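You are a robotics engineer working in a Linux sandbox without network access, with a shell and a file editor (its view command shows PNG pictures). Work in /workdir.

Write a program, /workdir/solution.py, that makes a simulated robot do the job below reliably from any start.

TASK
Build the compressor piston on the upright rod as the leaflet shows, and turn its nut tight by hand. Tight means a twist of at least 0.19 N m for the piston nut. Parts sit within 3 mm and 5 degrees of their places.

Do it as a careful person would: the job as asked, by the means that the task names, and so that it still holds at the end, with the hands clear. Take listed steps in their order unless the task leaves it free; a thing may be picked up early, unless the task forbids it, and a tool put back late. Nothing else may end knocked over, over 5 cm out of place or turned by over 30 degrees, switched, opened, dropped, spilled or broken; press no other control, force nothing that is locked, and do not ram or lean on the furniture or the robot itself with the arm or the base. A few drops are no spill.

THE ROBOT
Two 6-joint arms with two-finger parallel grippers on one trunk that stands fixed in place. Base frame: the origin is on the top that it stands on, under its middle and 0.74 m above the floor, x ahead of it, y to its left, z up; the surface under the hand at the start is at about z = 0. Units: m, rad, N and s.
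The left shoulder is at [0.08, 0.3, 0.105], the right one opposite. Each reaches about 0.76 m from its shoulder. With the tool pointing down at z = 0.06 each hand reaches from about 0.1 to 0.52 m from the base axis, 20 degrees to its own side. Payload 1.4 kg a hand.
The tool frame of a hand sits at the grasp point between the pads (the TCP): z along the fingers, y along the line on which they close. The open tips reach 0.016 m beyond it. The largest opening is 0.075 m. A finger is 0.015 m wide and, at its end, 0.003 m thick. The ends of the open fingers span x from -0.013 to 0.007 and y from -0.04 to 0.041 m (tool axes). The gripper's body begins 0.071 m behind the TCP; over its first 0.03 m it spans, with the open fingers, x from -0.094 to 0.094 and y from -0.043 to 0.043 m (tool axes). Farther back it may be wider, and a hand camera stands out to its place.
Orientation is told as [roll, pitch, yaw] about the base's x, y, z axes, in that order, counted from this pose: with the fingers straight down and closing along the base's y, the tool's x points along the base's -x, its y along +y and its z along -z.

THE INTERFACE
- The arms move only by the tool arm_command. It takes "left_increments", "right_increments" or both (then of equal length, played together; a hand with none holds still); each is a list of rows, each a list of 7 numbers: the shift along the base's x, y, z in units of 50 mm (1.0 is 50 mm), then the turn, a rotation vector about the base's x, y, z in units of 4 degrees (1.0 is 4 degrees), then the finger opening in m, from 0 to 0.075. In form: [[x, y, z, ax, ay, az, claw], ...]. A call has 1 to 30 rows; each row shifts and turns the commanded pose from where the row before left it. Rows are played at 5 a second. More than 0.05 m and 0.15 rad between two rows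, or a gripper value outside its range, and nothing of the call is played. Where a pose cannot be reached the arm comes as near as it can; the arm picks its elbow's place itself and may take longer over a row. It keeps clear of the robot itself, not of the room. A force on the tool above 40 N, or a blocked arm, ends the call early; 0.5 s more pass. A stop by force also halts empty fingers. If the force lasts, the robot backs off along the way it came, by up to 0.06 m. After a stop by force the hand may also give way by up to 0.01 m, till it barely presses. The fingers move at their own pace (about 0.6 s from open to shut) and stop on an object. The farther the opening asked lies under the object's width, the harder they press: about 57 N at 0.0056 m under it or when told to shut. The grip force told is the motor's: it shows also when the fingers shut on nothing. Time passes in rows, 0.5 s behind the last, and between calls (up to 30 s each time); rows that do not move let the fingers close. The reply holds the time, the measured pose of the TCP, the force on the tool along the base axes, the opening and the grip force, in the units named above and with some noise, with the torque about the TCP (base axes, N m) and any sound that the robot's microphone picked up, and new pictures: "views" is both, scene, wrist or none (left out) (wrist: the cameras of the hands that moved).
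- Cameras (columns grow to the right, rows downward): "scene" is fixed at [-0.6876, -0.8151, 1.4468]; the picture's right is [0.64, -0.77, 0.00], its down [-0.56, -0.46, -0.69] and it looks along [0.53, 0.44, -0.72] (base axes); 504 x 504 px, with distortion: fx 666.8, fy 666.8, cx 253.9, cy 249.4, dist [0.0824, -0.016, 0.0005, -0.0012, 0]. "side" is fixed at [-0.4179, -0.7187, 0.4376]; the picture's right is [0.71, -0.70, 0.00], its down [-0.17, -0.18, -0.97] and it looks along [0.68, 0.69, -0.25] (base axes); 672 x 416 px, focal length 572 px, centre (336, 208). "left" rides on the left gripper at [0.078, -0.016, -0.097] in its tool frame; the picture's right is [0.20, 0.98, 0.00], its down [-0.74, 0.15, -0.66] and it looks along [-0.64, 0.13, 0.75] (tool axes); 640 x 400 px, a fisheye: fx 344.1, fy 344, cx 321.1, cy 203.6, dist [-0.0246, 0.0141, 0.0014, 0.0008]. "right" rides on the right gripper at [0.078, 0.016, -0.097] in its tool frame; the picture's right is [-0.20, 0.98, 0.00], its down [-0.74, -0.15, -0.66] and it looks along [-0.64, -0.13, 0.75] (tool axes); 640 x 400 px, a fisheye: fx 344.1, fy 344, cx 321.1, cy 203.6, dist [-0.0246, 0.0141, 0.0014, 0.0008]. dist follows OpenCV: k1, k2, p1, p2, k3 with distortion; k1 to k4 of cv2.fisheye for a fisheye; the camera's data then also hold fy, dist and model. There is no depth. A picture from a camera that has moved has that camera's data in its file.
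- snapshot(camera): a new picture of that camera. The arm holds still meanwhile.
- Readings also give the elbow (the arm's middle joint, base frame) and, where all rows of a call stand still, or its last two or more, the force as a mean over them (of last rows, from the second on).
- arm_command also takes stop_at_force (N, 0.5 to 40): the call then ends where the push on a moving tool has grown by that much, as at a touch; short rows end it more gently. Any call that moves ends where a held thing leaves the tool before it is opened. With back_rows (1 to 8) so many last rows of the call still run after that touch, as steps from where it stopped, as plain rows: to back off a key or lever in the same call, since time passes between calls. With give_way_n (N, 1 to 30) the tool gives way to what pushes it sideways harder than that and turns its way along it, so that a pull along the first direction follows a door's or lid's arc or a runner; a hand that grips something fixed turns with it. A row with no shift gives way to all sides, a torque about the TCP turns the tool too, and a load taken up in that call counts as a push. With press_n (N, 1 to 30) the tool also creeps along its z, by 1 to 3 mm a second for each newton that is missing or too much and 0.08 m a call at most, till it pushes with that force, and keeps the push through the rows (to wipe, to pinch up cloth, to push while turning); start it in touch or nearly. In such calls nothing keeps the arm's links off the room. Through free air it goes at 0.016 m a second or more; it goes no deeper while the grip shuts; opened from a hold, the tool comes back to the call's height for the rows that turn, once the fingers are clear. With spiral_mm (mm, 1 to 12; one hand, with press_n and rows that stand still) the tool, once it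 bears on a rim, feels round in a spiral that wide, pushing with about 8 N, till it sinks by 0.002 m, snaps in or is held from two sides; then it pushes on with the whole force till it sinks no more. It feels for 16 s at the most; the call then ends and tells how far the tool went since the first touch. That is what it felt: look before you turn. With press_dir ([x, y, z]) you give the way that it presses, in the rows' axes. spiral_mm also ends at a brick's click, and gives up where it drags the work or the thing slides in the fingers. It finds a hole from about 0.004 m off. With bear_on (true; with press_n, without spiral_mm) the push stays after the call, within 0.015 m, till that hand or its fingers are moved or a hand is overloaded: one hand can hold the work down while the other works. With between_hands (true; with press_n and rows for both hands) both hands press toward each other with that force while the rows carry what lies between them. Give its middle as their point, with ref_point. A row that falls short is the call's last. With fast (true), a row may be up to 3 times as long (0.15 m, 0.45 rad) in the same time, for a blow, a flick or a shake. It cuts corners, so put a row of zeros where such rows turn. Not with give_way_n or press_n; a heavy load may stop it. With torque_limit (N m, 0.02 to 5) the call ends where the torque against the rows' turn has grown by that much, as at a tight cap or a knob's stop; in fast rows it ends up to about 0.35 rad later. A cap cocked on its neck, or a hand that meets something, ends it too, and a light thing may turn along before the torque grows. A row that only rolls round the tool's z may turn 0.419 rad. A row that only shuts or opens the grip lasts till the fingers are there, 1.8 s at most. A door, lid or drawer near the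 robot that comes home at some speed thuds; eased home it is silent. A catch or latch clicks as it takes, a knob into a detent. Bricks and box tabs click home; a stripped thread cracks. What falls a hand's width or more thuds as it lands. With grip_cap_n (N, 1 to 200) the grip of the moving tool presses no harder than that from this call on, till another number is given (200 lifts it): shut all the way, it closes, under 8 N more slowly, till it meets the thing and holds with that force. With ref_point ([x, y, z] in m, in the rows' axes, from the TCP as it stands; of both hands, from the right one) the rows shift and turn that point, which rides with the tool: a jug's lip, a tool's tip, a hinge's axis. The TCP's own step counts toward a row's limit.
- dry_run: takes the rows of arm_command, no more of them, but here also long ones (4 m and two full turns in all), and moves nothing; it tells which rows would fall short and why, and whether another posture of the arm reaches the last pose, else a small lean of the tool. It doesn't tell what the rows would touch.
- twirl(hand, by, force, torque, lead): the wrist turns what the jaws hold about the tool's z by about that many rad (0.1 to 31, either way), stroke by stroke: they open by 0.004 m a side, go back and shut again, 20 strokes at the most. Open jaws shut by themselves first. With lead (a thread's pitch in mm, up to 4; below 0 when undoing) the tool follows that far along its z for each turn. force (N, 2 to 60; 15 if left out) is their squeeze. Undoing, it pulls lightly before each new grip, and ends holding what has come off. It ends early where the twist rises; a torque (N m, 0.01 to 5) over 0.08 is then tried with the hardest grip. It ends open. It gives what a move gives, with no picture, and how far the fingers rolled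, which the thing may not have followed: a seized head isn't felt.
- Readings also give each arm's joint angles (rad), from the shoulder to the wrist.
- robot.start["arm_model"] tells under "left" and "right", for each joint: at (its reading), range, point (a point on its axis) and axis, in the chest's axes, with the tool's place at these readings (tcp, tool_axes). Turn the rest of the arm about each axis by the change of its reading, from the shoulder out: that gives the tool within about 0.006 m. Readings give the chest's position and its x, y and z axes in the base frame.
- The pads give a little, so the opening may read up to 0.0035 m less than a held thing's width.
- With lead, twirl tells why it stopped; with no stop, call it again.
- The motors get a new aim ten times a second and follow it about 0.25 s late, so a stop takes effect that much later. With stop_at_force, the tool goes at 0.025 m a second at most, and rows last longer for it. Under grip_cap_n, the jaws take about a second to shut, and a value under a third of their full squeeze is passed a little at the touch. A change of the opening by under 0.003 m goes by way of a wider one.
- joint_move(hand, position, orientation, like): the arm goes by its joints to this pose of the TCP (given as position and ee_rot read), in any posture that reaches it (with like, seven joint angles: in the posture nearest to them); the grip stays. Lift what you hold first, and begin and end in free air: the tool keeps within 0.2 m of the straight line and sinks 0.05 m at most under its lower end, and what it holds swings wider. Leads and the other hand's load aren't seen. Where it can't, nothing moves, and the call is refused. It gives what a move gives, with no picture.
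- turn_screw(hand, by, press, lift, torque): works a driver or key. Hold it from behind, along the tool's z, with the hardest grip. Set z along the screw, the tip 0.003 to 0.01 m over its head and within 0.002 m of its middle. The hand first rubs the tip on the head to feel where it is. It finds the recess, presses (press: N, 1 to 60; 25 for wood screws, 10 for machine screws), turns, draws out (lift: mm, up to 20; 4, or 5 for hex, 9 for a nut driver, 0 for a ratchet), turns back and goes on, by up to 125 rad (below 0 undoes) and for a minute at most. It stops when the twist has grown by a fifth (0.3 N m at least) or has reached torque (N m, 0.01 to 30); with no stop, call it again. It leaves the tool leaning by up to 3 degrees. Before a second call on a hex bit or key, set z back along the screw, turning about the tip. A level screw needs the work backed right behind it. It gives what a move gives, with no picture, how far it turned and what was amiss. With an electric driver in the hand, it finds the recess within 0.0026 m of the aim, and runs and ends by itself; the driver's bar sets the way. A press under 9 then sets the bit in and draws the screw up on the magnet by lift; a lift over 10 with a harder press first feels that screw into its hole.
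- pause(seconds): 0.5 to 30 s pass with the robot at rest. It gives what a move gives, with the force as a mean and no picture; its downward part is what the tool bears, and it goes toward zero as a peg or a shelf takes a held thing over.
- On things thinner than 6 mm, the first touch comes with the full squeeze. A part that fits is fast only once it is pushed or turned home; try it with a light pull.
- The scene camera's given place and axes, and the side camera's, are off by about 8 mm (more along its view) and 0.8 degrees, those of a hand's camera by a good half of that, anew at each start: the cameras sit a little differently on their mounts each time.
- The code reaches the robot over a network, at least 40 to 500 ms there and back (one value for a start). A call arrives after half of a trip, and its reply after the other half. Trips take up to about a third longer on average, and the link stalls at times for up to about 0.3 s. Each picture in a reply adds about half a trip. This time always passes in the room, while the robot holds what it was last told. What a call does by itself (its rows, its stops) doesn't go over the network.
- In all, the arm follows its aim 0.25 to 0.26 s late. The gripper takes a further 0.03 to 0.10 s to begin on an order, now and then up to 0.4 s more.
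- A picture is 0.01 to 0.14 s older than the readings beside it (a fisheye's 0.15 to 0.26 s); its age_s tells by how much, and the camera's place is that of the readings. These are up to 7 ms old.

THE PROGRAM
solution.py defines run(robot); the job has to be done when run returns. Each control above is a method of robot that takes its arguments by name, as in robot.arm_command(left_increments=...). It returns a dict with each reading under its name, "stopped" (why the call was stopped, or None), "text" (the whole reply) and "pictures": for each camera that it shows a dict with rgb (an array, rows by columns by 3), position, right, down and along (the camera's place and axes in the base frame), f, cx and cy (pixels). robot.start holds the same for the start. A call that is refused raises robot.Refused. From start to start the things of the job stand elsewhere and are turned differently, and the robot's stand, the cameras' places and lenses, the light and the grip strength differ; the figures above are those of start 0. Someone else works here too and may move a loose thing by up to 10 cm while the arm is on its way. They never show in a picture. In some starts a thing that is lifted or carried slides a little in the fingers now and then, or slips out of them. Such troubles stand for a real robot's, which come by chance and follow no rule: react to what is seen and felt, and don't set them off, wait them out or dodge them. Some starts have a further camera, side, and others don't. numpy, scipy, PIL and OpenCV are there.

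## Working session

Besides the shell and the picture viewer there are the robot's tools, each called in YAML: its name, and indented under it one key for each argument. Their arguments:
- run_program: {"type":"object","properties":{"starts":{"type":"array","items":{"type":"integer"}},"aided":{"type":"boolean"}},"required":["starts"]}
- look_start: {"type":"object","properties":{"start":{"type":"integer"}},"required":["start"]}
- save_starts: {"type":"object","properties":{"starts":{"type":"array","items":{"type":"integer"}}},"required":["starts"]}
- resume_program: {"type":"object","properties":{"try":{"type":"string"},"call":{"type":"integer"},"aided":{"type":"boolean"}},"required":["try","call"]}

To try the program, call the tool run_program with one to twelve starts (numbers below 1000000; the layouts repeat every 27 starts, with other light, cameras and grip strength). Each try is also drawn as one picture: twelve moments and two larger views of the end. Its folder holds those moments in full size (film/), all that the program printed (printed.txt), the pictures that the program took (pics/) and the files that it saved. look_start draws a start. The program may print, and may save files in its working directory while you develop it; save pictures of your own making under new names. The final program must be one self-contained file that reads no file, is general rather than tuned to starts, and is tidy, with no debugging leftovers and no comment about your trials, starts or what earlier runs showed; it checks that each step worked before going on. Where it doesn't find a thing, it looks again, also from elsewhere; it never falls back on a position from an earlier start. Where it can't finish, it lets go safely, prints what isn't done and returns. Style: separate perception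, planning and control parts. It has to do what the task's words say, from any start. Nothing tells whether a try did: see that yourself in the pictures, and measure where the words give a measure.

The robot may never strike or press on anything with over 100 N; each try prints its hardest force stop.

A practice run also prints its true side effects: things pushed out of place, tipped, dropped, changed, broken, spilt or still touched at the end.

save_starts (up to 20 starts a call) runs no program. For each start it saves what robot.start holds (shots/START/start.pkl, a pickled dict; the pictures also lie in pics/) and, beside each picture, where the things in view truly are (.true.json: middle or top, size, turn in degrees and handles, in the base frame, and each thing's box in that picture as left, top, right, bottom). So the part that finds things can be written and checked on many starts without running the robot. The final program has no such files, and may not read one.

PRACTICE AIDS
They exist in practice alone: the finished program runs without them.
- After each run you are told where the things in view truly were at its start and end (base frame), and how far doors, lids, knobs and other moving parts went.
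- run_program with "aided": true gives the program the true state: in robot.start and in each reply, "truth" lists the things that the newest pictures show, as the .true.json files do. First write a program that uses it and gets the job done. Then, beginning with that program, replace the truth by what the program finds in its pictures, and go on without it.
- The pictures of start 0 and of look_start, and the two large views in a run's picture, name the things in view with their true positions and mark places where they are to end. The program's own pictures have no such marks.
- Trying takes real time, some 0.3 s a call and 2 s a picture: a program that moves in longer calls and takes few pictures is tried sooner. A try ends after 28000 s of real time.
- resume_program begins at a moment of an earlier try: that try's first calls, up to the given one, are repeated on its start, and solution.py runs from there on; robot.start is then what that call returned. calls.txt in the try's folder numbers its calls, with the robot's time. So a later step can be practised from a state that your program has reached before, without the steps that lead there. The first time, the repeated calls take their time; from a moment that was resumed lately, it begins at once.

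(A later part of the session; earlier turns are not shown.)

```bash
cd /workdir; cat src/c_perception.py
```

```text
# =============================================================================================
# Perception
# =============================================================================================

class Lens:
    """The fisheye of a hand camera, in the camera's own frame."""

    def __init__(self, picture):
        self.focal = np.array([picture["f"], picture.get("fy", picture["f"])])
        self.centre = np.array([picture["cx"], picture["cy"]])
        self.series = np.r_[np.asarray(picture["dist"])[3::-1], 1.0]
        self.size = np.array(picture["rgb"].shape[1::-1])
        flat = (np.stack(np.meshgrid(*map(np.arange, self.size)), -1) - self.centre) / self.focal
        bent = np.linalg.norm(flat, axis=-1, keepdims=True) + 1e-12
        angle = bent
        for _ in range(6):
            angle = bent / np.polyval(self.series, angle ** 2)
        self.rays = np.concatenate([flat * np.sin(angle) / bent, np.cos(angle)], -1).astype(np.float32)

    def project(self, points):
        off_axis = np.linalg.norm(points[..., :2], axis=-1, keepdims=True) + 1e-12
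        angle = np.arctan2(off_axis, points[..., 2:])
        return points[..., :2] / off_axis * angle * np.polyval(self.series, angle ** 2) * self.focal + self.centre


def sample(image, pixels, outside=None):
    u, v = (np.ascontiguousarray(np.atleast_2d(pixels[..., i]), np.float32) for i in (0, 1))
    border = cv2.BORDER_REPLICATE if outside is None else cv2.BORDER_CONSTANT
    values = cv2.remap(image, u, v, cv2.INTER_LINEAR, borderMode=border, borderValue=outside or 0)
    return values.reshape(pixels.shape[:-1] + image.shape[2:])


def hand_mask(lens, mount, side, opening):
    """1 where the hand does not cover its own camera's picture."""
    covered = np.zeros(lens.size[::-1], np.uint8)

    def pixels(points):
        return np.round(lens.project(apply(inverse(mount), points))).astype(np.int32)

    for outline in finger_outlines(side, opening):
        cv2.fillPoly(covered, [pixels(outline)], 1)
    span = np.linspace(-1, 1, 9) * (opening / 2 + 0.026)
    root = pixels([[x, y, z] for x in (-0.055, 0.006) for y in span for z in (-0.075, -0.058 + 0.25 * max(0, -x))])
    cv2.fillConvexPoly(covered, cv2.convexHull(root), 1)
    return 1.0 - cv2.dilate(covered, np.ones((5, 5), np.uint8)).astype(np.float32)


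@dataclass(eq=False)
class Station:
    """Where a picture was taken: the arm's posture and the best guess of the camera's pose."""
    side: str
    joints: np.ndarray
    camera: np.ndarray = None


class View:
    """A hand camera's picture, with the pixels that show the room and how each differs from the bare table."""

    def __init__(self, station, lens, rgb, opening):
        self.station, self.lens, self.rgb, self.opening = station, lens, rgb, opening
        self.tones = np.sqrt(rgb.astype(np.float32) / 255 + 0.02)
        self.clear = self.tint = self.foreign = None

    @property
    def camera(self):
        return self.station.camera

    def project(self, points):
        return self.lens.project((points - self.camera[:3, 3]) @ self.camera[:3, :3])

    def meets(self, level, stride=1):
        """Where each pixel's line of sight comes down to a level."""
        rays = self.lens.rays[::stride, ::stride] @ self.camera[:3, :3].T
        return self.camera[:3, 3] + rays * ((self.camera[2, 3] - level) / np.maximum(-rays[..., 2:], 1e-3))

    def region(self, points):
        """The pixels that a convex thing with these corners takes up."""
        hull, image = cv2.convexHull(np.round(self.project(points)).astype(np.int32)), np.zeros(self.rgb.shape[:2], np.uint8)
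        return cv2.polylines(cv2.fillConvexPoly(image, hull, 1), [hull], True, 1, 7) > 0

    def develop(self, mount):
        self.clear = hand_mask(self.lens, mount, self.station.side, self.opening)
        logs = np.log(cv2.GaussianBlur(self.rgb.astype(np.float32), (0, 0), 0.7) + 8.0)
        small = logs[::4, ::4]
        blue = (small[..., 2] - small[..., 0] > 0.2) & (small[..., 2] - small[..., 1] > 0.1)
        table = blue & (self.clear[::4, ::4] > 0) & (np.linalg.norm(self.meets(0.0, 4) - TABLE_MIDDLE, axis=-1) < 0.6)
        usual = np.median(small[table], 0) if table.sum() > 50 else np.log([78.0, 98.0, 138.0])
        local = np.broadcast_to(usual, small.shape)
        for _ in range(2):
            weight = (table & (foreignness(small - local) < 0.8)).astype(np.float32)[..., None]
            local = ((cv2.GaussianBlur(small * weight, (0, 0), 6) + 0.02 * usual)
                     / (cv2.GaussianBlur(weight, (0, 0), 6)[..., None] + 0.02))
        self.tint = logs - cv2.resize(local.astype(np.float32), tuple(self.lens.size))
        self.foreign = np.clip(2.0 * foreignness(self.tint) - 1.5, 0.0, 1.0)
        return self


def foreignness(tint):
    """How unlike the table a colour is; about 1 at the bound between table and thing."""
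    red, green, blue = np.moveaxis(tint, -1, 0)
    return np.sqrt(((red - blue) / 0.24) ** 2 + ((red + blue - 2 * green) / 0.4) ** 2 + (blue / 0.6) ** 2)


# ---- Fitting a shape's edges to a picture ----

@dataclass
class Fit:
    """A pose found in one picture. The picture says that rows @ (a step from it) equals rest."""
    pose: np.ndarray
    rows: np.ndarray
    rest: np.ndarray
    support: float
    seen: float
    points: int


def find_edges(tones, pixels, normals, reach):
    """Offset and strength of the best colour edge along each normal."""
    steps = np.arange(-reach - 1.5, reach + 1.6, 0.5)
    across = normals[:, None, ::-1] * [1, -1]
    line = pixels[:, None] + steps[:, None] * normals[:, None]
    profile = sum(sample(tones, line + side * across) for side in (-1, 0, 1)) / 3
    slope, steps = np.linalg.norm(profile[:, 4:] - profile[:, :-4], axis=-1) / 2, steps[2:-2]
    peak = (slope[:, 1:-1] >= slope[:, :-2]) & (slope[:, 1:-1] >= slope[:, 2:])
    score = np.minimum(slope[:, 1:-1], 0.05 + 0.2 * slope[:, 1:-1]) * peak * np.exp(-(steps[1:-1] / reach) ** 2)
    best, each = score.argmax(1) + 1, np.arange(len(pixels))
    before, top, after = slope[each, best - 1], slope[each, best], slope[each, best + 1]
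    fine = np.clip(0.5 * (before - after) / np.minimum(before - 2 * top + after, -1e-9), -0.5, 0.5)
    return steps[best] + 0.5 * fine, top * (score.max(1) > 0)


def fit_edges(view, edges_at, start, spread, reaches, prior=None, tolerance=1.0):
    """Moves a pose, held near prior by spread, until its edges lie on those of the picture."""
    T, prior = start, start if prior is None else prior
    hold = np.diag(1.0 / np.asarray(spread))
    for reach in reaches:
        points, along, seen = edges_at(T)
        if len(points) < 8:
            return None
        pixels = view.project(points)
        tangents = view.project(points + 1e-4 * along) - pixels
        normals = tangents[:, ::-1] * [-1, 1] / (np.linalg.norm(tangents, axis=1, keepdims=True) + 1e-12)
        offset, strength = find_edges(view.tones, pixels, normals, reach)
        gain = np.stack([((view.project(points + 1e-5 * axis) - pixels) * normals).sum(1) / 1e-5 for axis in np.eye(3)], 1)
        J = np.hstack([gain, np.cross(points - T[:3, 3], gain)])
        trust = np.clip(strength / 0.03 - 0.2, 0.0, 1.0) ** 2
        noise, step = 0.25 + 0.12 * reach, np.zeros(6)
        for slack in (3.0, 2.0, 1.5, 1.0):
            weight = trust / (1 + ((offset - J @ step) / (slack * noise)) ** 2)
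            weight = np.sqrt(weight * min(1.0, 30 / len(points))) / noise
            step = np.linalg.lstsq(np.vstack([J * weight[:, None], hold]),
                                   np.r_[offset * weight, hold @ difference(prior, T)], rcond=None)[0]
        T, offset = nudged(T, step), offset - J @ step
    packed = np.linalg.qr(np.c_[J, offset] * weight[:, None], mode="r")
    support = np.mean((np.abs(offset) < tolerance) & (strength > 0.012))
    return Fit(T, packed[:6, :6], packed[:6, 6], support, seen, len(points))


def visible_edges(view, solids, T, blockers=()):
    """Points on a shape's edges that the view should show, their directions, and their share of all."""
    eye = inverse(T)[:3] @ view.camera[:, 3]
    spacing = 2.5 * np.linalg.norm(eye) / view.lens.focal[0]
    points, along = (np.vstack(x) for x in zip(*[edge for solid in solids for edge in solid.edges(eye, spacing)]))
    facing = ~hidden_by(solids, points, eye)
    points, along = apply(T, points[facing]), along[facing] @ T[:3, :3].T
    pixels = view.project(points)
    shown = (sample(view.clear, pixels, 0.0) > 0.99) & np.all((pixels > 3) & (pixels < view.lens.size - 4), 1)
    for others, place in blockers:
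        back = inverse(place)
        shown &= ~hidden_by(others, apply(back, points), back[:3] @ view.camera[:, 3])
    return points[shown], along[shown], shown.mean()


def pixels_across(view, place, length, least=4.0):
    return max(least, length * view.lens.focal[0] / np.linalg.norm(place - view.camera[:3, 3]))


def fit_shape(view, solids, start, spread, reach=4.0, blockers=(), prior=None):
    tolerance = pixels_across(view, start[:3, 3], 0.0007, 1.0)
    reaches = [r for r in (reach, reach, 0.7 * reach, 0.5 * reach, 0.35 * reach) if r > tolerance + 1.5]
    reaches += [tolerance + 1.5, tolerance + 1.0, tolerance + 1.0]
    return fit_edges(view, lambda T: visible_edges(view, solids, T, blockers), start, spread, reaches, prior, tolerance)


def fit_nearby(view, solids, expected, spread, reach, blockers, enough):
    """Like fit_shape, but unless the support is enough it also tries starts beside the expected pose."""
    fits = [fit_shape(view, solids, expected, spread, reach, blockers)]
    if fits[0] and fits[0].support < enough and fits[0].seen > 0.1:
        stride = 1.3 * reach * np.linalg.norm(expected[:3, 3] - view.camera[:3, 3]) / view.lens.focal[0]
        for aside in stride * circle(1.0, 0.0, 6)[0][:, [1, 0, 2]] @ view.camera[:3, :3].T:
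            fits.append(fit_shape(view, solids, shifted(expected, aside), spread, reach, blockers, expected))
    return max(filter(None, fits), key=lambda fit: fit.support, default=None)


def fit_mount(views, told):
    """The camera's true pose in the tool frame, from the outline of the open fingers."""
    side, opening = views[0].station.side, np.mean([view.opening for view in views])
    mean = View(Station(side, None, told), views[0].lens, views[0].rgb, opening)
    mean.tones = np.mean([view.tones for view in views], 0)
    points, along = (np.vstack(x) for x in zip(*[segment(a, b, 0.001) for outline in finger_outlines(side, opening)
                                                 for a, b in zip(outline, outline[1:])]))

    def edges_at(T):
        moved = apply(T @ inverse(told), points)
        pixels = mean.project(moved)
        inside = np.all((pixels > 3) & (pixels < mean.lens.size - 4), 1)
        return moved[inside], along[inside], inside.mean()

    shifts = [np.zeros(3)] + [0.005 * sign * axis for axis in np.eye(3) for sign in (1, -1)]
    fits = [fit_edges(mean, edges_at, shifted(told, shift), [0.004] * 3 + [0.007] * 3, (24, 20, 14, 10, 7, 5, 3, 2, 2), told)
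            for shift in shifts]
    best = max(fits, key=lambda fit: fit.support)
    return told @ inverse(best.pose) @ told


# ---- Finding things on the table ----

CELL = 0.003
TABLE_GRID = np.stack(np.meshgrid(np.arange(-0.10, 0.74, CELL), np.arange(-0.70, 0.70, CELL), [0.0], indexing="ij"), -1)[:, :, 0]
SEARCH_GRID = np.transpose(combinations(np.arange(-0.04, 0.6, 0.1), np.arange(-0.65, 0.66, 0.1), [0.0]))
TABLE_MIDDLE = np.array([0.28, 0.0, 0.0])
ON_TABLE = [0.02, 0.02, 0.008, 0.04, 0.04, 0.3]


def on_grid(values, points):
    """The values that a map of the table holds under some points."""
    cells = np.clip(np.round((points[..., :2] - TABLE_GRID[0, 0, :2]) / CELL), 0, np.array(values.shape) - 1).astype(int)
    return values[cells[..., 0], cells[..., 1]]


def from_above(view, image, height):
    """An image of the view laid onto the table's grid at a height, and where that is valid."""
    points = TABLE_GRID + height * UP
    pixels = view.project(points)
    sight = view.camera[:3, 3] - points
    distance = np.linalg.norm(sight, axis=-1)
    valid = (sample(view.clear, pixels, 0.0) > 0.99) & (distance < 0.55) & (sight[..., 2] > 0.33 * distance)
    return sample(image, pixels), valid.astype(np.float32)


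def band(inner, outer):
    steps = np.arange(-15, 16) * CELL
    radius = np.hypot(*np.meshgrid(steps, steps))
    mask = ((radius >= inner) & (radius <= outer)).astype(np.float32)
    return mask / mask.sum()


def disc(radius):
    return cv2.getStructuringElement(cv2.MORPH_ELLIPSE, (2 * round(radius / CELL) + 1,) * 2)


def covering(image, valid, mask):
    """The mean of the image under the mask wherever that is laid, and the share of it in view."""
    share = cv2.filter2D(valid, -1, mask)
    return cv2.filter2D(image * valid, -1, mask) / (share + 1e-3), share


def peaks(score, floor):
    cells = np.argwhere((score >= cv2.dilate(score, np.ones((9, 9)))) & (score > floor))
    return sorted(map(tuple, cells), key=lambda cell: -score[cell])


def part_candidates(view):
    """Forms and places on the table where the picture suggests a part."""
    foreign, valid = from_above(view, view.foreign, 0.007)
    patterns = {"ring": (band(0.021, 0.025), [band(0.0, 0.011), band(0.034, 0.042)]),
                "disc": (band(0.011, 0.023), [band(0.034, 0.042)]),
                "nut": (band(0.005, 0.011), [band(0.020, 0.028)])}
    for form, (body, gaps) in patterns.items():
        score, share = covering(foreign, valid, body)
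        score -= np.max([covering(foreign, valid, gap)[0] for gap in gaps], 0)
        for cell in peaks(score * (share > 0.6), 0.45)[:12]:
            yield form, TABLE_GRID[cell]


@dataclass
class Silhouette:
    """How a part's expected pixels look: their tint, the foreign share of them and of their surroundings,
    and the foreign area around them as a share of their own."""
    tint: np.ndarray
    inside: float
    around: float
    spill: float

    @property
    def contrast(self):
        return self.inside - self.around


def silhouette(view, kind, T, blockers=(), foreign=None):
    middle = kind.middle(T)
    distance = np.linalg.norm(middle - view.camera[:3, 3])
    reach = 1.7 * kind.radius * view.lens.focal[0] / distance
    u, v = np.meshgrid(*[np.unique(np.clip(np.round(c + np.linspace(-reach, reach, 48)), 0, n - 1).astype(int))
                         for c, n in zip(view.project(middle), view.lens.size)])

    def covered_by(solids, place, depth):
        back = inverse(place) @ view.camera
        return hidden_by(solids, apply(back, view.lens.rays[v, u].reshape(-1, 3) * depth), back[:3, 3]).reshape(u.shape)

    inside, clear = covered_by(kind.solids, T, distance + 0.04), view.clear[v, u] > 0
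    for others, place in blockers:
        clear &= ~covered_by(others, place, distance)
    around = clear & (cv2.dilate(inside.astype(np.uint8), np.ones((3, 3))) == 0)
    inside &= clear
    if inside.sum() < 12 or around.sum() < 12:
        return Silhouette(np.zeros(3), 0.5, 0.5, 1.0)
    foreign = (view.foreign if foreign is None else foreign)[v, u]
    own = inside & (foreign >= np.median(foreign[inside]))
    return Silhouette(np.median(view.tint[v, u][own], 0), foreign[inside].mean(), foreign[around].mean(),
                      foreign[around].sum() / inside.sum())


def colour_gap(colour, tint, shading=0.25):
    spread = [0.035 + 0.1 * colour[0], 0.035 + 0.1 * colour[1], shading]
    return np.linalg.norm((np.concatenate([-np.diff(tint), tint[..., 1:2]], -1) - colour) / spread, axis=-1)


def fit_on_table(view, kind, place, reach, blockers=()):
    turns = (0.0, 0.35, 0.7) if kind is NUT else (0.0,)
    fits = [fit_shape(view, kind.solids, pose(place, rotation(turn * UP)), ON_TABLE, reach, blockers) for turn in turns]
    return max(filter(None, fits), key=lambda fit: fit.support, default=None)


@dataclass
class Find:
    kind: Kind
    fit: Fit
    score: float


def find_parts(view, blockers=(), known=()):
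    """The parts that a view shows lying on the table, besides those at known places."""
    finds = []
    for form, place in part_candidates(view):
        if any(np.linalg.norm(place - other) < 0.03 for other in known):
            continue
        for kind in KINDS:
            if kind.form != form or colour_gap(kind.colour, silhouette(view, kind, pose(place), blockers).tint) > 5.0:
                continue
            fit = fit_on_table(view, kind, place, pixels_across(view, place, 0.003), blockers)
            if fit and fit.seen > 0.7:
                outline = silhouette(view, kind, fit.pose, blockers)
                gap = colour_gap(kind.colour, outline.tint)
                score = 3.0 * fit.support + outline.contrast - 0.15 * gap
                if fit.support > 0.72 and outline.contrast > 0.65 and gap < 4.2 and score > 2.9:
                    finds.append(Find(kind, fit, score))
    return spaced(sorted(finds, key=lambda find: -find.score), lambda find: find.fit.pose[:2, 3])


def spaced(ranked, place_of):
    """Of things that claim the same place, keeps the first."""
    kept = []
    for item in ranked:
        if all(np.linalg.norm(place_of(item) - place_of(other)) > 0.03 for other in kept):
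            kept.append(item)
    return kept


def green_paint(view):
    red, green, blue = np.moveaxis(view.tint, -1, 0)
    return ((green - red > 0.0) & (green - blue > 0.3)).astype(np.float32)


def find_fixture(view):
    """A list with the find of the green fixture, or an empty one unless the view shows enough of it."""
    painted, valid = from_above(view, green_paint(view), PLATE[2])
    painted, valid, grid = painted[::2, ::2], valid[::2, ::2], TABLE_GRID[::2, ::2]
    evidence = (2 * painted - 1) * valid
    if painted[valid > 0].sum() < 100:
        return []
    steps = np.arange(-18, 19) * 2 * CELL
    offsets = np.stack(np.meshgrid(steps, steps, [0.0], indexing="ij"), -1)[:, :, 0]
    best = (0.0, None)
    for yaw in np.arange(-np.pi / 2, np.pi / 2, np.pi / 24):
        beyond = (np.abs(offsets @ rotation(yaw * UP))[..., :2] - PLATE[:2]).max(-1)
        pattern = np.where(beyond < 0, 1.0, np.where(beyond < 0.02, -1.0, 0.0)).astype(np.float32)
        score = cv2.filter2D(evidence, -1, pattern / np.abs(pattern).sum()) * (grid[..., 0] < 0.5)
        cell = np.unravel_index(score.argmax(), score.shape)
        best = max(best, (score[cell], pose(grid[cell], rotation(yaw * UP))), key=lambda entry: entry[0])
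    fit = best[0] > 0.45 and fit_shape(view, FIXTURE, best[1], [0.02, 0.02, 0.008, 0.04, 0.04, 0.2], 10.0)
    return [Find(None, fit, 1.0 + 3.0 * fit.support)] if fit and fit.support > 0.72 and fit.seen > 0.5 else []


def fit_aloft(view, kind, expected, blockers, doubt=0.002):
    """The fit of a part in the fingers or on the rod, which may have slid or swivelled from its expected pose."""
    spread, reach = [1.5 * doubt] * 3 + [0.1] * 3, pixels_across(view, expected[:3, 3], doubt)
    fits = [fit_nearby(view, kind.solids, expected, spread, reach, blockers, 0.7)]
    if not fits[0] or fits[0].support < 0.65:
        swivels = [np.r_[0, 0, 0, angle * view.camera[:3, axis]] for angle in (-0.3, -0.15, 0.15, 0.3) for axis in (0, 2)]
        fits += [fit_shape(view, kind.solids, nudged(expected, step), spread, 1.5 * reach, blockers) for step in swivels]
    return max((fit for fit in fits if fit and fit.support > 0.5 and fit.seen > 0.2), key=lambda fit: fit.support, default=None)


def fit_flat(view, kind, expected, blockers):
    """The fit of a known part that lies flat on the table, or None."""
    reach = pixels_across(view, expected[:3, 3], 0.003)
    fit = fit_nearby(view, kind.solids, expected, [0.004] * 3 + [0.015, 0.015, 0.1], reach, blockers, 0.8)
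    return fit if fit and fit.support >= 0.65 and fit.seen >= 0.6 else None


def fit_stray(view, kind, expected, blockers):
    """The fit of a known part that lies in any way, or None. An upright carrier can look like one that is upside down."""
    fit = fit_aloft(view, kind, expected, blockers)
    if not fit or fit.support < 0.7 or fit.seen < 0.4:
        return None
    upright = tilt_of(expected) > 2.4 and fit_aloft(view, kind, expected @ kind.flip, blockers, 0.004)
    return None if upright and kind.is_carrier and upright.support > fit.support - 0.1 else fit


# ---- Finding a part that has fallen and may lie in any way ----

def unexplained(view, kind, fixture, known):
    """Marks the pixels that show something unknown, and those of them that may show a part of this kind.

    Known lists the pixels of each known thing with its colour.
    """
    corners = [prism.corners + height * UP for prism in FIXTURE[:2] for height in (prism.low, prism.high)]
    unknown = view.foreign * view.clear * (1.0 - green_paint(view) * view.region(apply(fixture, np.vstack(corners))))
    gap = colour_gap(kind.colour, view.tint, 0.5)
    for inside, colour in known:
        unknown[inside] *= gap[inside] < colour_gap(colour, view.tint[inside], 0.5) - 1.0
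    return unknown, unknown * (gap < 5.0)


def fallen_poses(view, kind, unknown, marks, bare):
    """For each lone patch of marks, the poses in which a part that lies there might show as that patch."""
    level, eye = 0.012, view.camera[:3, 3]
    image, valid = from_above(view, unknown, level)
    wide = cv2.erode(((image > 0.3) | (valid == 0)).astype(np.uint8), disc(0.036))
    image = from_above(view, marks, level)[0] * (1 - cv2.dilate(wide, disc(0.042)))
    body, share = covering(image, valid, band(0.0, kind.radius + 0.003))
    score = (body - covering(image, valid, band(kind.radius + 0.008, kind.radius + 0.019))[0]) * (share > 0.6)
    score *= cv2.dilate(bare.astype(np.uint8), disc(0.045))
    tilts = np.arange(0.0, 3.2 if kind.is_carrier else 1.6, np.pi / 8)
    axes = np.vstack([tipped(tilt, np.linspace(0, 2 * np.pi, 1 + int(13 * abs(np.sin(tilt))), endpoint=False)) for tilt in tilts])
    if kind is NUT:
        axes = np.vstack([axes, axes @ rotation(np.pi / 6 * UP)])
    depths = -apply(pose(np.zeros(3), axes), kind.rims - kind.height / 2 * UP)[..., 2].min(1)
    for cell in spaced(peaks(score, 0.15), lambda cell: TABLE_GRID[cell])[:3]:
        near = np.linalg.norm(TABLE_GRID - TABLE_GRID[cell], axis=-1) < kind.radius + 0.012
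        patch = TABLE_GRID[near & (image > 0.5 * image[near].max()), :2].astype(np.float32)
        centre = np.r_[cv2.minEnclosingCircle(patch)[0], level]
        middles = eye + np.outer((depths + 0.003 - eye[2]) / (level - eye[2]), centre - eye)
        yield pose(middles - kind.height / 2 * axes[..., 2], axes)


def find_fallen(view, kind, starts, marks, blockers):
    """The finds of a part on or near the table, from a set of poses to start from."""
    middle = kind.middle(starts[0])
    asides = 0.2 * kind.radius * circle(1.0, 0.0, 6)[0] @ view.camera[:3, :3].T

    def overlap(T):
        return silhouette(view, kind, T, (), marks).contrast

    for start in sorted(starts, key=lambda T: -overlap(T))[:36]:
        start = max([start, *shifted(start, asides)], key=overlap)
        fit = fit_shape(view, kind.solids, start, [0.008] * 3 + [0.25] * 3, pixels_across(view, middle, 0.004), blockers)
        if fit and fit.seen > 0.65 and fit.support > 0.68 and -0.006 < apply(fit.pose, kind.rims)[:, 2].min() < 0.025:
            outline = silhouette(view, kind, fit.pose, blockers, marks)
            if outline.contrast > 0.6 and outline.spill < 0.4 and colour_gap(kind.colour, outline.tint, 0.6) < 4.0:
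                yield Find(kind, fit, 3.0 * fit.support + outline.contrast + 0.8 * np.log(fit.points))


def is_print(view, find, leaflet):
    """Whether a find is rather a drawing on the leaflet, or the leaflet's border taken for a part seen edge-on."""
    sight = find.fit.pose[:3, 3] - view.camera[:3, 3]
    facing = abs(find.fit.pose[:3, 2] @ sight) / np.linalg.norm(sight)
    return silhouette(view, find.kind, find.fit.pose, (), leaflet * view.foreign).around > min(0.8, 0.1 + 1.2 * facing)


def find_perched(view, kind, starts, blockers):
    """The finds of a part that has stayed on the rod or the stack, from a set of poses to start from."""
    for start in starts:
        fit = fit_shape(view, kind.solids, start, [0.004] * 3 + [0.12] * 3, pixels_across(view, start[:3, 3], 0.003), blockers)
        if fit and fit.seen > 0.5 and fit.support > 0.75:
            outline = silhouette(view, kind, fit.pose, blockers)
            if outline.inside > 0.8 and colour_gap(kind.colour, outline.tint, 0.6) < 4.0:
                yield Find(kind, fit, 3.0 * fit.support + outline.inside + 0.8 * np.log(fit.points))
```

```bash
cd /workdir; cat src/d_estimation.py
```

```text
# =============================================================================================
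# Estimation
# =============================================================================================

@dataclass(eq=False)
class Thing:
    """A part or the fixture (kind None). Free lists the ways in which its pose is unknown."""
    kind: Kind
    pose: np.ndarray
    free: tuple = (0, 1, 2, 3, 4, 5)

    @classmethod
    def on_table(cls, kind, T):
        return cls(kind, T).laid_flat()

    def laid_flat(self):
        self.pose, self.free = pose(self.place * [1, 1, 0], rotation(spin_of(self.pose) * UP)), (0, 1, 5)
        return self

    @property
    def place(self):
        return self.pose[:3, 3]

    @property
    def middle(self):
        return self.kind.middle(self.pose)

    @property
    def outline(self):
        return apply(self.pose, self.kind.rims)

    @property
    def lies_flat(self):
        return 2 not in self.free

    def overlapping(self, parts):
        return [other for other in parts if np.linalg.norm(other.middle - self.middle) < 0.012]


@dataclass(eq=False)
class Sighting:
    """A fit of a thing, kept in the frame of the camera that saw it."""
    station: Station
    thing: Thing
    seen_as: np.ndarray
    rows: np.ndarray
    rest: np.ndarray

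    @classmethod
    def of(cls, view, thing, fit):
        rows, rest = fit.rows @ np.kron(np.eye(2), view.camera[:3, :3]), fit.rest
        if thing.kind is NUT:
            spin = fit.rows[:, 3:] @ fit.pose[:3, 2]
            apart = np.eye(6) - np.outer(spin, spin) / (spin @ spin + 1e-9)
            rows, rest = apart @ rows, apart @ rest
        return cls(view.station, thing, inverse(view.camera) @ fit.pose, rows, rest)

    def misfit(self):
        """The weighed error of the present estimate, and how it changes with a step of the thing."""
        camera, is_round = self.station.camera, self.thing.kind is not None
        seen, expected = camera @ self.seen_as, self.thing.pose
        turn = np.cross(seen[:3, 2], expected[:3, 2]) if is_round else wrapped(difference(expected, seen)[3:], np.pi)
        rows = self.rows @ np.kron(np.eye(2), camera[:3, :3].T)
        idle = np.r_[0.0, 0.0, 0.0, is_round * expected[:3, 2]]
        return rows @ np.r_[expected[:3, 3] - seen[:3, 3], turn] - self.rest, rows - np.outer(rows @ idle, idle)


class ArmEstimate:
    """What is known of one arm's errors: its stand, its camera's mount, and true minus read joint angles.

    The joint errors are a smooth random function of the posture, pinned down at each station,
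    plus some play, which is taken to last while the arm stays near its latest station.
    """
    SPREAD = np.array([0.0007] * 3 + [0.002] * 3 + [0.007] * 3 + [0.015, 0.015, 0.002])
    OFFSET, BEND, BEND_RANGE, LOCAL, LOCAL_RANGE, PLAY = 0.03, 0.005, 1.2, 0.0012, 0.25, 0.0015

    def __init__(self, chain, mount):
        self.chain, self.fitted_mount = chain, mount
        self.rigid = np.zeros(12)
        self.stations, self.errors, self.weights = [], np.zeros((0, 6)), np.zeros((0, 6))

    @property
    def mount(self):
        return nudged(self.fitted_mount, self.rigid[:6])

    @property
    def stand(self):
        return nudged(pose(self.chain.base), self.rigid[6:]) @ pose(-self.chain.base)

    @property
    def postures(self):
        return np.reshape([station.joints for station in self.stations], (-1, 6))

    def likeness(self, q):
        squares = ((q[..., None, :] - self.postures) ** 2).sum(-1)
        return (self.OFFSET ** 2 + self.BEND ** 2 * np.exp(-0.5 * squares / self.BEND_RANGE ** 2)
                + self.LOCAL ** 2 * np.exp(-0.5 * squares / self.LOCAL_RANGE ** 2))

    def precision(self):
        return np.linalg.inv(self.likeness(self.postures) + self.PLAY ** 2 * np.eye(len(self.stations)))

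    def error(self, q):
        lasting = np.exp(-0.5 * ((q[..., None, :] - self.postures[-1:]) ** 2).sum(-1) / self.LOCAL_RANGE ** 2)
        return self.likeness(q) @ self.weights + self.PLAY ** 2 * lasting @ self.weights[-1:]

    def linkage(self, true_joints):
        """The true pose of the tool, with the joints' points and axes."""
        tool, points, axes = self.chain.forward(true_joints)
        return self.stand @ tool, apply(self.stand, points), axes @ self.stand[:3, :3].T

    def true_tool(self, q):
        return self.linkage(q + self.error(q))[0]

    def solve(self, tool, q=None):
        """The joint readings that put the tool truly at a pose, and their room within the limits."""
        true_joints, room = self.chain.solve(inverse(self.stand) @ tool, q)
        q = true_joints - self.error(true_joints - self.error(true_joints))
        return q, np.where(room > -1.0, self.chain.room(q), -1.0)

    def locate(self, view):
        view.station.camera = self.true_tool(view.station.joints) @ self.mount
        return view.develop(self.mount)

    def add(self, station):
        self.errors = np.vstack([self.errors, self.error(station.joints)])
        self.stations.append(station)
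        self.weights = self.precision() @ self.errors

    def place_cameras(self):
        """Sets the camera's pose at every station, and gives the linkage at each."""
        self.weights = self.precision() @ self.errors
        linkages = dict(zip(self.stations, zip(*self.linkage(self.postures + self.errors))))
        for station, (tool, _, _) in linkages.items():
            station.camera = tool @ self.mount
        return linkages


def lever(axes, arm):
    """How a step given in these axes moves a pose that lies an arm's length from its centre."""
    effect = np.kron(np.eye(2), axes)
    effect[:3, 3:] = np.cross(axes.T, arm).T
    return effect


def adjust(arms, sightings, rounds):
    """Robust least squares: moves the things and the arms' errors till they agree with all sightings."""
    things = list(dict.fromkeys(sighting.thing for sighting in sightings))
    sizes = [(thing, len(thing.free)) for thing in things]
    for arm in arms.values():
        sizes += [(arm, 12)] + [(station, 6) for station in arm.stations]
    ends = np.cumsum([size for _, size in sizes])
    slots = {key: np.arange(end - size, end) for (key, size), end in zip(sizes, ends)}
    for remaining in range(rounds, 0, -1):
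        H, g = np.eye(ends[-1]), np.zeros(ends[-1])
        linkage = {}
        for arm in arms.values():
            linkage.update(arm.place_cameras())
            own = slots[arm][-1] + 1 + np.arange(arm.errors.size)
            H[np.ix_(own, own)] += np.kron(arm.precision(), np.eye(6))
            g[own] -= arm.weights.ravel()
            H[slots[arm], slots[arm]] += arm.SPREAD ** -2
            g[slots[arm]] -= arm.rigid / arm.SPREAD ** 2
        for sighting in sightings:
            station, place = sighting.station, sighting.thing.place
            (tool, points, axes), arm = linkage[station], arms[station.side]
            error, rows = sighting.misfit()
            moves = [lever(tool[:3, :3], place - station.camera[:3, 3]), lever(np.eye(3), place - arm.chain.base),
                     Chain.jacobian(points, axes, place)]
            J = np.hstack([rows[:, sighting.thing.free], -rows @ np.hstack(moves)])
            used = np.r_[slots[sighting.thing], slots[arm], slots[station]]
            weight = 1.0 / (1.0 + error @ error / (30.0 * 6 ** (remaining - 1)))
            H[np.ix_(used, used)] += weight * J.T @ J
            g[used] -= weight * J.T @ error
        step = np.linalg.solve(H, g)
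        for thing in things:
            thing.pose = nudged(thing.pose, np.eye(6)[:, thing.free] @ step[slots[thing]])
        for arm in arms.values():
            arm.rigid += step[slots[arm]]
            arm.errors += np.reshape([step[slots[station]] for station in arm.stations], (-1, 6))
    for arm in arms.values():
        arm.place_cameras()


def bring_together(arms, sightings):
    """An arm can't tell by itself how far it is turned on its base: turns each arm's finds till the two sets agree."""
    sets = [[sighting.thing for sighting in sightings if sighting.station.side == side] for side in arms]
    if not all(sets):
        return
    turns = np.linspace(-0.12, 0.12, 49)
    moves = [pose(arm.chain.base, rotation(np.outer(turns, UP))) @ pose(-arm.chain.base) for arm in arms.values()]
    first, second = (apply(move, [thing.place for thing in things]) for move, things in zip(moves, sets))
    unlike = np.array([[a.kind is not b.kind for b in sets[1]] for a in sets[0]])
    apart = (np.linalg.norm(first[:, None, :, None] - second[:, None], axis=-1) + unlike).min(-1)
    misfit = (np.minimum(apart, 0.025) ** 2).sum(-1) / 0.008 ** 2 + np.add.outer(turns ** 2, turns ** 2) / 0.04 ** 2
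    for move, things, best in zip(moves, sets, np.unravel_index(misfit.argmin(), misfit.shape)):
        for thing in things:
            thing.pose = move[best] @ thing.pose


class World:
    """All that is known: the arms, the fixture with its stack, the loose parts and the free table."""

    def __init__(self, arms):
        self.arms, self.sightings = arms, []
        self.fixture, self.parts, self.stack, self.nut = None, [], [], None
        self.bare = np.zeros(TABLE_GRID.shape[:2], bool)
        self.last_loss = np.zeros(3)

    @property
    def stack_top(self):
        return max([COLLAR_TOP] + [lift + kind.height for kind, lift in self.stack])

    def seat_of(self, kind):
        """The height at which the next part comes to rest: a ring goes on the last carrier's flange."""
        if kind is NUT:
            return THREAD_TOP
        if kind.form == "ring":
            last, lift = self.stack[-1]
            return lift + last.solids[0].high
        return self.stack_top

    def mouth_of(self, kind):
        """The height at which the next part first has to find its way."""
        return self.stack_top if kind.form == "ring" else ROD_TOP

    def on_axis(self, kind, height, spin):
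        return Thing(kind, pose(self.fixture.place + height * UP, rotation(spin * UP)), (2,))

    def is_over_stack(self, point):
        return np.linalg.norm((point - self.fixture.place)[:2]) < 0.035 and point[2] > COLLAR_TOP

    def is_seated(self, kind, T):
        """Whether a pose is that of the next part in its place; the nut may be anywhere on its thread."""
        if T is None:
            return False
        seat = self.seat_of(kind)
        height = np.clip(T[2, 3], self.stack_top if kind is NUT else seat, seat)
        return tilt_of(T) < 0.06 and np.abs(T[:3, 3] - self.fixture.place - height * UP).max() < 0.002

    def perches(self, kind):
        """Poses in which the next part may have come to rest after a fall onto the rod."""
        top, around = self.stack_top, np.arange(8) * np.pi / 4

        def askew(level, offsets, tilts, headings):
            return [pose(offset * heading(toward) + (level - 0.015 * tilt) * UP, tipped(tilt, toward))
                    for offset in offsets for tilt in tilts for toward in headings]

        poses = [pose(self.seat_of(kind) * UP)]
        if kind.form == "ring":
            poses += [pose(top * UP)] + askew(top, (0.005, 0.012), (0.0, 0.18, 0.36), around)
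        else:
            poses += [pose(height * UP) for height in np.arange(ROD_TOP, top, -0.005)]
        if kind.form == "disc":
            poses += askew(ROD_TOP, (0.004,), (0.2, 0.4), around)
        if kind is NUT:
            poses += askew(top, (0.021,), (0.0,), np.arange(18) * np.pi / 9)
            poses += [T @ pose(axes=rotation(np.pi / 6 * UP)) for T in poses]
            poses += [pose(offset * heading(toward) + (top + kind.grip_width / 2) * UP, tipped(np.pi / 2, toward + turn))
                      @ pose(-kind.height / 2 * UP, rotation((toward + turn + np.pi / 6) * UP))
                      for turn, offset in ((0.0, 0.016), (0.8, 0.02), (1.6, 0.021), (2.4, 0.02)) for toward in np.arange(18) * np.pi / 9]
        return shifted(np.array(poses), self.fixture.place)

    def add_to_stack(self, part):
        self.parts = [other for other in self.parts if other is not part]
        if part.kind is NUT:
            self.move_nut(np.clip(part.place[2], self.stack_top, THREAD_TOP), spin_of(part.pose))
        else:
            self.stack.append((part.kind, self.seat_of(part.kind)))

    def move_nut(self, height, spin):
        self.nut = self.on_axis(NUT, height, spin)
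        self.parts = [part for part in self.parts if part.kind is not NUT] + [self.nut]

    def built(self):
        return FIXTURE + [solid for kind, lift in self.stack for solid in lifted(kind.solids, lift)]

    def loose(self, kind):
        return [part for part in self.parts if part.kind is kind]

    def forget(self, part):
        self.parts, self.last_loss = [other for other in self.parts if other is not part], part.place
        if part is self.nut:
            self.nut = None

    @property
    def needed(self):
        return LEAFLET_ORDER[len(self.stack):]

    def missing(self):
        return [kind for kind in KINDS if len(self.loose(kind)) < self.needed.count(kind)]

    def sure_parts(self):
        """The loose parts but for the latest finds of a kind that has too many: those may be something else."""
        return [part for kind in KINDS for part in self.loose(kind)[:self.needed.count(kind)]]

    def leaflet_distance(self):
        """For each cell of the table, how far it is from the wide unseen area where the leaflet stands."""
        unseen = (~self.bare & (TABLE_GRID[..., 0] > LEAFLET_FROM)).astype(np.uint8)
        wide = cv2.morphologyEx(unseen, cv2.MORPH_OPEN, disc(0.036))
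        return cv2.distanceTransform(1 - wide, cv2.DIST_L2, 5) * CELL

    def search_spots(self):
        return np.vstack([SEARCH_GRID, self.fixture.place + (self.stack_top + 0.02) * UP if self.fixture else TABLE_MIDDLE])

    def from_last_loss(self, spot):
        """Ranks a spot by how far it is from where a part went missing."""
        return np.linalg.norm((spot - self.last_loss)[:2]) / 0.15

    def least_seen(self, spot):
        """Ranks a spot by how much of the table around it has been seen."""
        near = np.linalg.norm((TABLE_GRID - spot)[..., :2], axis=-1) < 0.06
        return 0.8 * self.bare[near].mean() + 2.4 * max(0.0, np.linalg.norm(spot - TABLE_MIDDLE) - 0.3)

    def shows(self, view, spot):
        """Whether a view would have shown a part at or near this spot."""
        points = spot + rectangle(0.04, 0.04)
        sight = view.camera[:3, 3] - spot
        shown = sample(view.clear, view.project(points), 0.0) > 0.99
        for solids, place in self.blockers(view):
            shown &= ~hidden_by(solids, apply(inverse(place), points), inverse(place)[:3] @ view.camera[:, 3])
        before_leaflet = spot[0] > LEAFLET_FROM
        return shown.all() and np.linalg.norm(sight) < min(0.4, (1.3 if before_leaflet else 2.2) * sight[2])

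    def blockers(self, view, thing=None):
        """The known shapes that may stand between a camera and a thing."""
        shapes = [(self.built(), self.fixture.pose)] if self.fixture and thing is not self.fixture else []
        if thing is not None:
            sight = thing.place - view.camera[:3, 3]
            shapes += [(part.kind.solids, part.pose) for part in self.parts
                       if (part.place - thing.place) @ sight < 0 and np.linalg.norm(part.place - thing.place) < 0.15]
        return shapes

    def is_hidden(self, view, part):
        """Whether a part is still thought to be there, but other things cover too much of it in a view."""
        return part in self.parts and visible_edges(view, part.kind.solids, part.pose, self.blockers(view, part))[2] < 0.65

    def fit_fixture(self, view, blockers=()):
        middle = self.fixture.place + min(view.camera[2, 3], 0.15) * UP
        fit = fit_nearby(view, self.built(), self.fixture.pose, [0.003] * 3 + [0.008] * 3,
                         pixels_across(view, middle, 0.0025), self.blockers(view, self.fixture) + list(blockers), 0.7)
        return fit if fit and fit.support > 0.55 else None

    def fit_part(self, view, part, blockers=()):
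        offset = inverse(view.camera)[:3] @ np.r_[part.place, 1.0]
        if np.linalg.norm(offset) > 0.45 or offset[2] < 0.4 * np.linalg.norm(offset):
            return None
        blockers = self.blockers(view, part) + list(blockers)
        fit = (fit_flat if part.lies_flat else fit_stray)(view, part.kind, part.pose, blockers)
        if fit is None:
            return None
        outline = silhouette(view, part.kind, fit.pose, blockers)
        stands_out = outline.inside > 0.65 and (outline.contrast > 0.3 or not part.lies_flat)
        return fit if stands_out and colour_gap(part.kind.colour, outline.tint, 0.25 if part.lies_flat else 0.6) < 7.5 else None

    def sight(self, view, thing, fit):
        self.sightings.append(Sighting.of(view, thing, fit))
        if thing.kind is NUT:
            turn = wrapped(spin_of(inverse(thing.pose) @ fit.pose), np.pi / 3)
            thing.pose = thing.pose @ pose(axes=rotation(turn * UP))

    def sight_known(self, view, blockers=()):
        """Fits each known thing where the view should show it. Gives the things that were found."""
        fits = {part: self.fit_part(view, part, blockers) for part in self.parts}
        if self.fixture:
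            fits[self.fixture] = self.fit_fixture(view, blockers)
        fits = {thing: fit for thing, fit in fits.items() if fit}
        for thing, fit in fits.items():
            self.sight(view, thing, fit)
        return list(fits)

    def note_bare_table(self, view):
        foreign, valid = from_above(view, view.foreign, 0.0)
        self.bare |= cv2.erode(((foreign < 0.3) & (valid > 0)).astype(np.uint8), np.ones((3, 3))) > 0

    def discover(self, views):
        """Finds the fixture and the parts in the first views, calibrating the arms on the way."""
        scores = {}
        for view in views:
            arm = self.arms[view.station.side]
            arm.add(arm.locate(view).station)
            for find in find_fixture(view) + find_parts(view):
                scores[Sighting.of(view, Thing.on_table(find.kind, find.fit.pose), find.fit)] = find.score
        sightings, votes = sorted(scores, key=lambda sighting: np.linalg.norm(sighting.seen_as[:3, 3])), {}
        adjust(self.arms, sightings, 5)
        bring_together(self.arms, sightings)
        for sighting in sightings:
            thing = sighting.thing
            sighting.thing = next((other for other in votes if other.kind is thing.kind
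                                   and np.linalg.norm(other.place - thing.place) < 0.035), thing)
            votes[sighting.thing] = votes.get(sighting.thing, 0.0) + scores[sighting] - 2.7
        adjust(self.arms, sightings, 5)
        things = spaced(sorted(votes, key=lambda thing: -votes[thing]), lambda thing: thing.place)
        self.parts = [thing for thing in things if thing.kind]
        self.fixture = next((thing for thing in things if not thing.kind), None)
        found = [self.sight_known(view) for view in views]
        self.parts = [part for part in self.parts if any(part in things for things in found)]
        adjust(self.arms, self.sightings, 3)
        for view, things in zip(views, found):
            self.sight_new(view, things)
            self.note_bare_table(view)
        adjust(self.arms, self.sightings, 2)

    def sight_new(self, view, found, blockers=()):
        """Adds the parts that a view shows besides the found ones. A clear find ousts what was thought to lie there."""
        fresh = []
        for find in find_parts(view, self.blockers(view) + list(blockers), [thing.place for thing in found]):
            part = Thing(find.kind, find.fit.pose) if find.fit.pose[2, 3] > 0.008 else Thing.on_table(find.kind, find.fit.pose)
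            doubt = 0.025 * np.linalg.norm(part.place - view.camera[:3, 3])
            rivals = [other for other in self.parts if np.linalg.norm(other.place - part.place) < 0.03]
            if rivals and rivals[0].kind is part.kind and np.linalg.norm(rivals[0].place - part.place) < doubt:
                part = rivals[0]
            elif rivals and find.score < 3.3:
                continue
            self.parts = [other for other in self.parts if other not in rivals] + [part]
            self.sight(view, part, find.fit)
            fresh.append(part)
        return fresh

    def known_regions(self, view):
        """The pixels of each known part and of the fixture's steel, each with its colour."""
        parts = self.sure_parts() + [self.on_axis(kind, lift, 0.0) for kind, lift in self.stack]
        steel = [np.vstack([circle(tube.radius, z, 8)[0] + tube.at for z in (tube.low, tube.high)]) for tube in FIXTURE[2:]]
        return ([(view.region(part.outline), part.kind.colour) for part in parts]
                + [(view.region(apply(self.fixture.pose, points)), STEEL) for points in steel])

    def leaflet_region(self, view):
        distance = self.leaflet_distance()
        return np.any([on_grid(distance, leaflet_foot(view.meets(level))) < 0.01 for level in (0.0, 0.015, 0.035, 0.06, 0.1)], 0)

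    def find_strays(self, view, kind):
        """The finds of a further part of a kind that lies in any way, best first."""
        finds, leaflet = [], self.leaflet_region(view)
        unknown, marks = unexplained(view, kind, self.fixture.pose, self.known_regions(view) + [(leaflet, PAPER)])
        for starts in fallen_poses(view, kind, unknown, marks, self.bare):
            near = [(part.kind.solids, part.pose) for part in self.sure_parts()
                    if np.linalg.norm(part.place - starts[0, :3, 3]) < 0.07]
            finds += [find for find in find_fallen(view, kind, starts, marks, self.blockers(view) + near)
                      if not is_print(view, find, leaflet)]
        if kind is self.needed[0] and np.linalg.norm(view.camera[:3, 3] - self.fixture.place - self.stack_top * UP) < 0.35:
            finds += [find for find in find_perched(view, kind, self.perches(kind), self.blockers(view))
                      if find.fit.pose[2, 3] > min(self.seat_of(kind), self.stack_top) - 0.003]
        return sorted(finds, key=lambda find: -find.score)

    def sight_stray(self, view, refuted):
        """Adds a missing part that a view shows lying in any way, unless it was twice refuted there. Gives it, or None."""
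        for kind in self.missing() if self.fixture else []:
            for find in self.find_strays(view, kind):
                part = Thing(kind, kind.way_up(find.fit.pose))
                if part.overlapping(self.sure_parts()) or len(part.overlapping(refuted)) > 1:
                    continue
                fit = fit_stray(view, kind, part.pose, self.blockers(view))
                if fit:
                    self.parts = [other for other in self.parts if not part.overlapping([other])] + [part]
                    self.sight(view, part, fit)
                    return part
        return None

    def orient(self, view, blockers=()):
        """Refines an arm's errors by the known things in a located view. Gives the things that were found."""
        self.arms[view.station.side].add(view.station)
        found = self.sight_known(view, blockers)
        adjust(self.arms, self.sightings, 2)
        return found

    def take_in(self, view, blockers=()):
        """Learns all from a located view: known things, new or moved parts, and parts that are gone."""
        for find in [] if self.fixture else find_fixture(view):
            self.fixture = Thing.on_table(None, find.fit.pose)
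        found = self.orient(view, blockers)
        fresh = self.sight_new(view, found, blockers)
        if fresh:
            adjust(self.arms, self.sightings, 2)
        for part in [part for part in self.parts if part not in found + fresh]:
            if silhouette(view, part.kind, part.pose, self.blockers(view, part) + list(blockers)).inside <= 0.2:
                self.forget(part)
        for part in found:
            if not part.lies_flat and tilt_of(part.pose) < 0.08 and part.place[2] < 0.003:
                part.laid_flat()
        self.note_bare_table(view)
        return found + fresh

    def triangulate(self, views, kind, expected):
        """The pose of a part on or over the rod, from views taken at one moment; None if none shows it."""
        part = Thing(kind, expected)
        sightings = []
        for view in views:
            before = view.camera
            fit = fit_aloft(view, kind, part.pose, self.blockers(view))
            if fit:
                sightings.append(Sighting.of(view, part, fit))
            self.orient(view, [(kind.solids, fit.pose if fit else part.pose)])
            if fit and len(sightings) == 1:
                part.pose = view.camera @ inverse(before) @ fit.pose
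        if not sightings:
            return None
        self.sightings += sightings
        adjust(self.arms, self.sightings, 2)
        return part.pose
```

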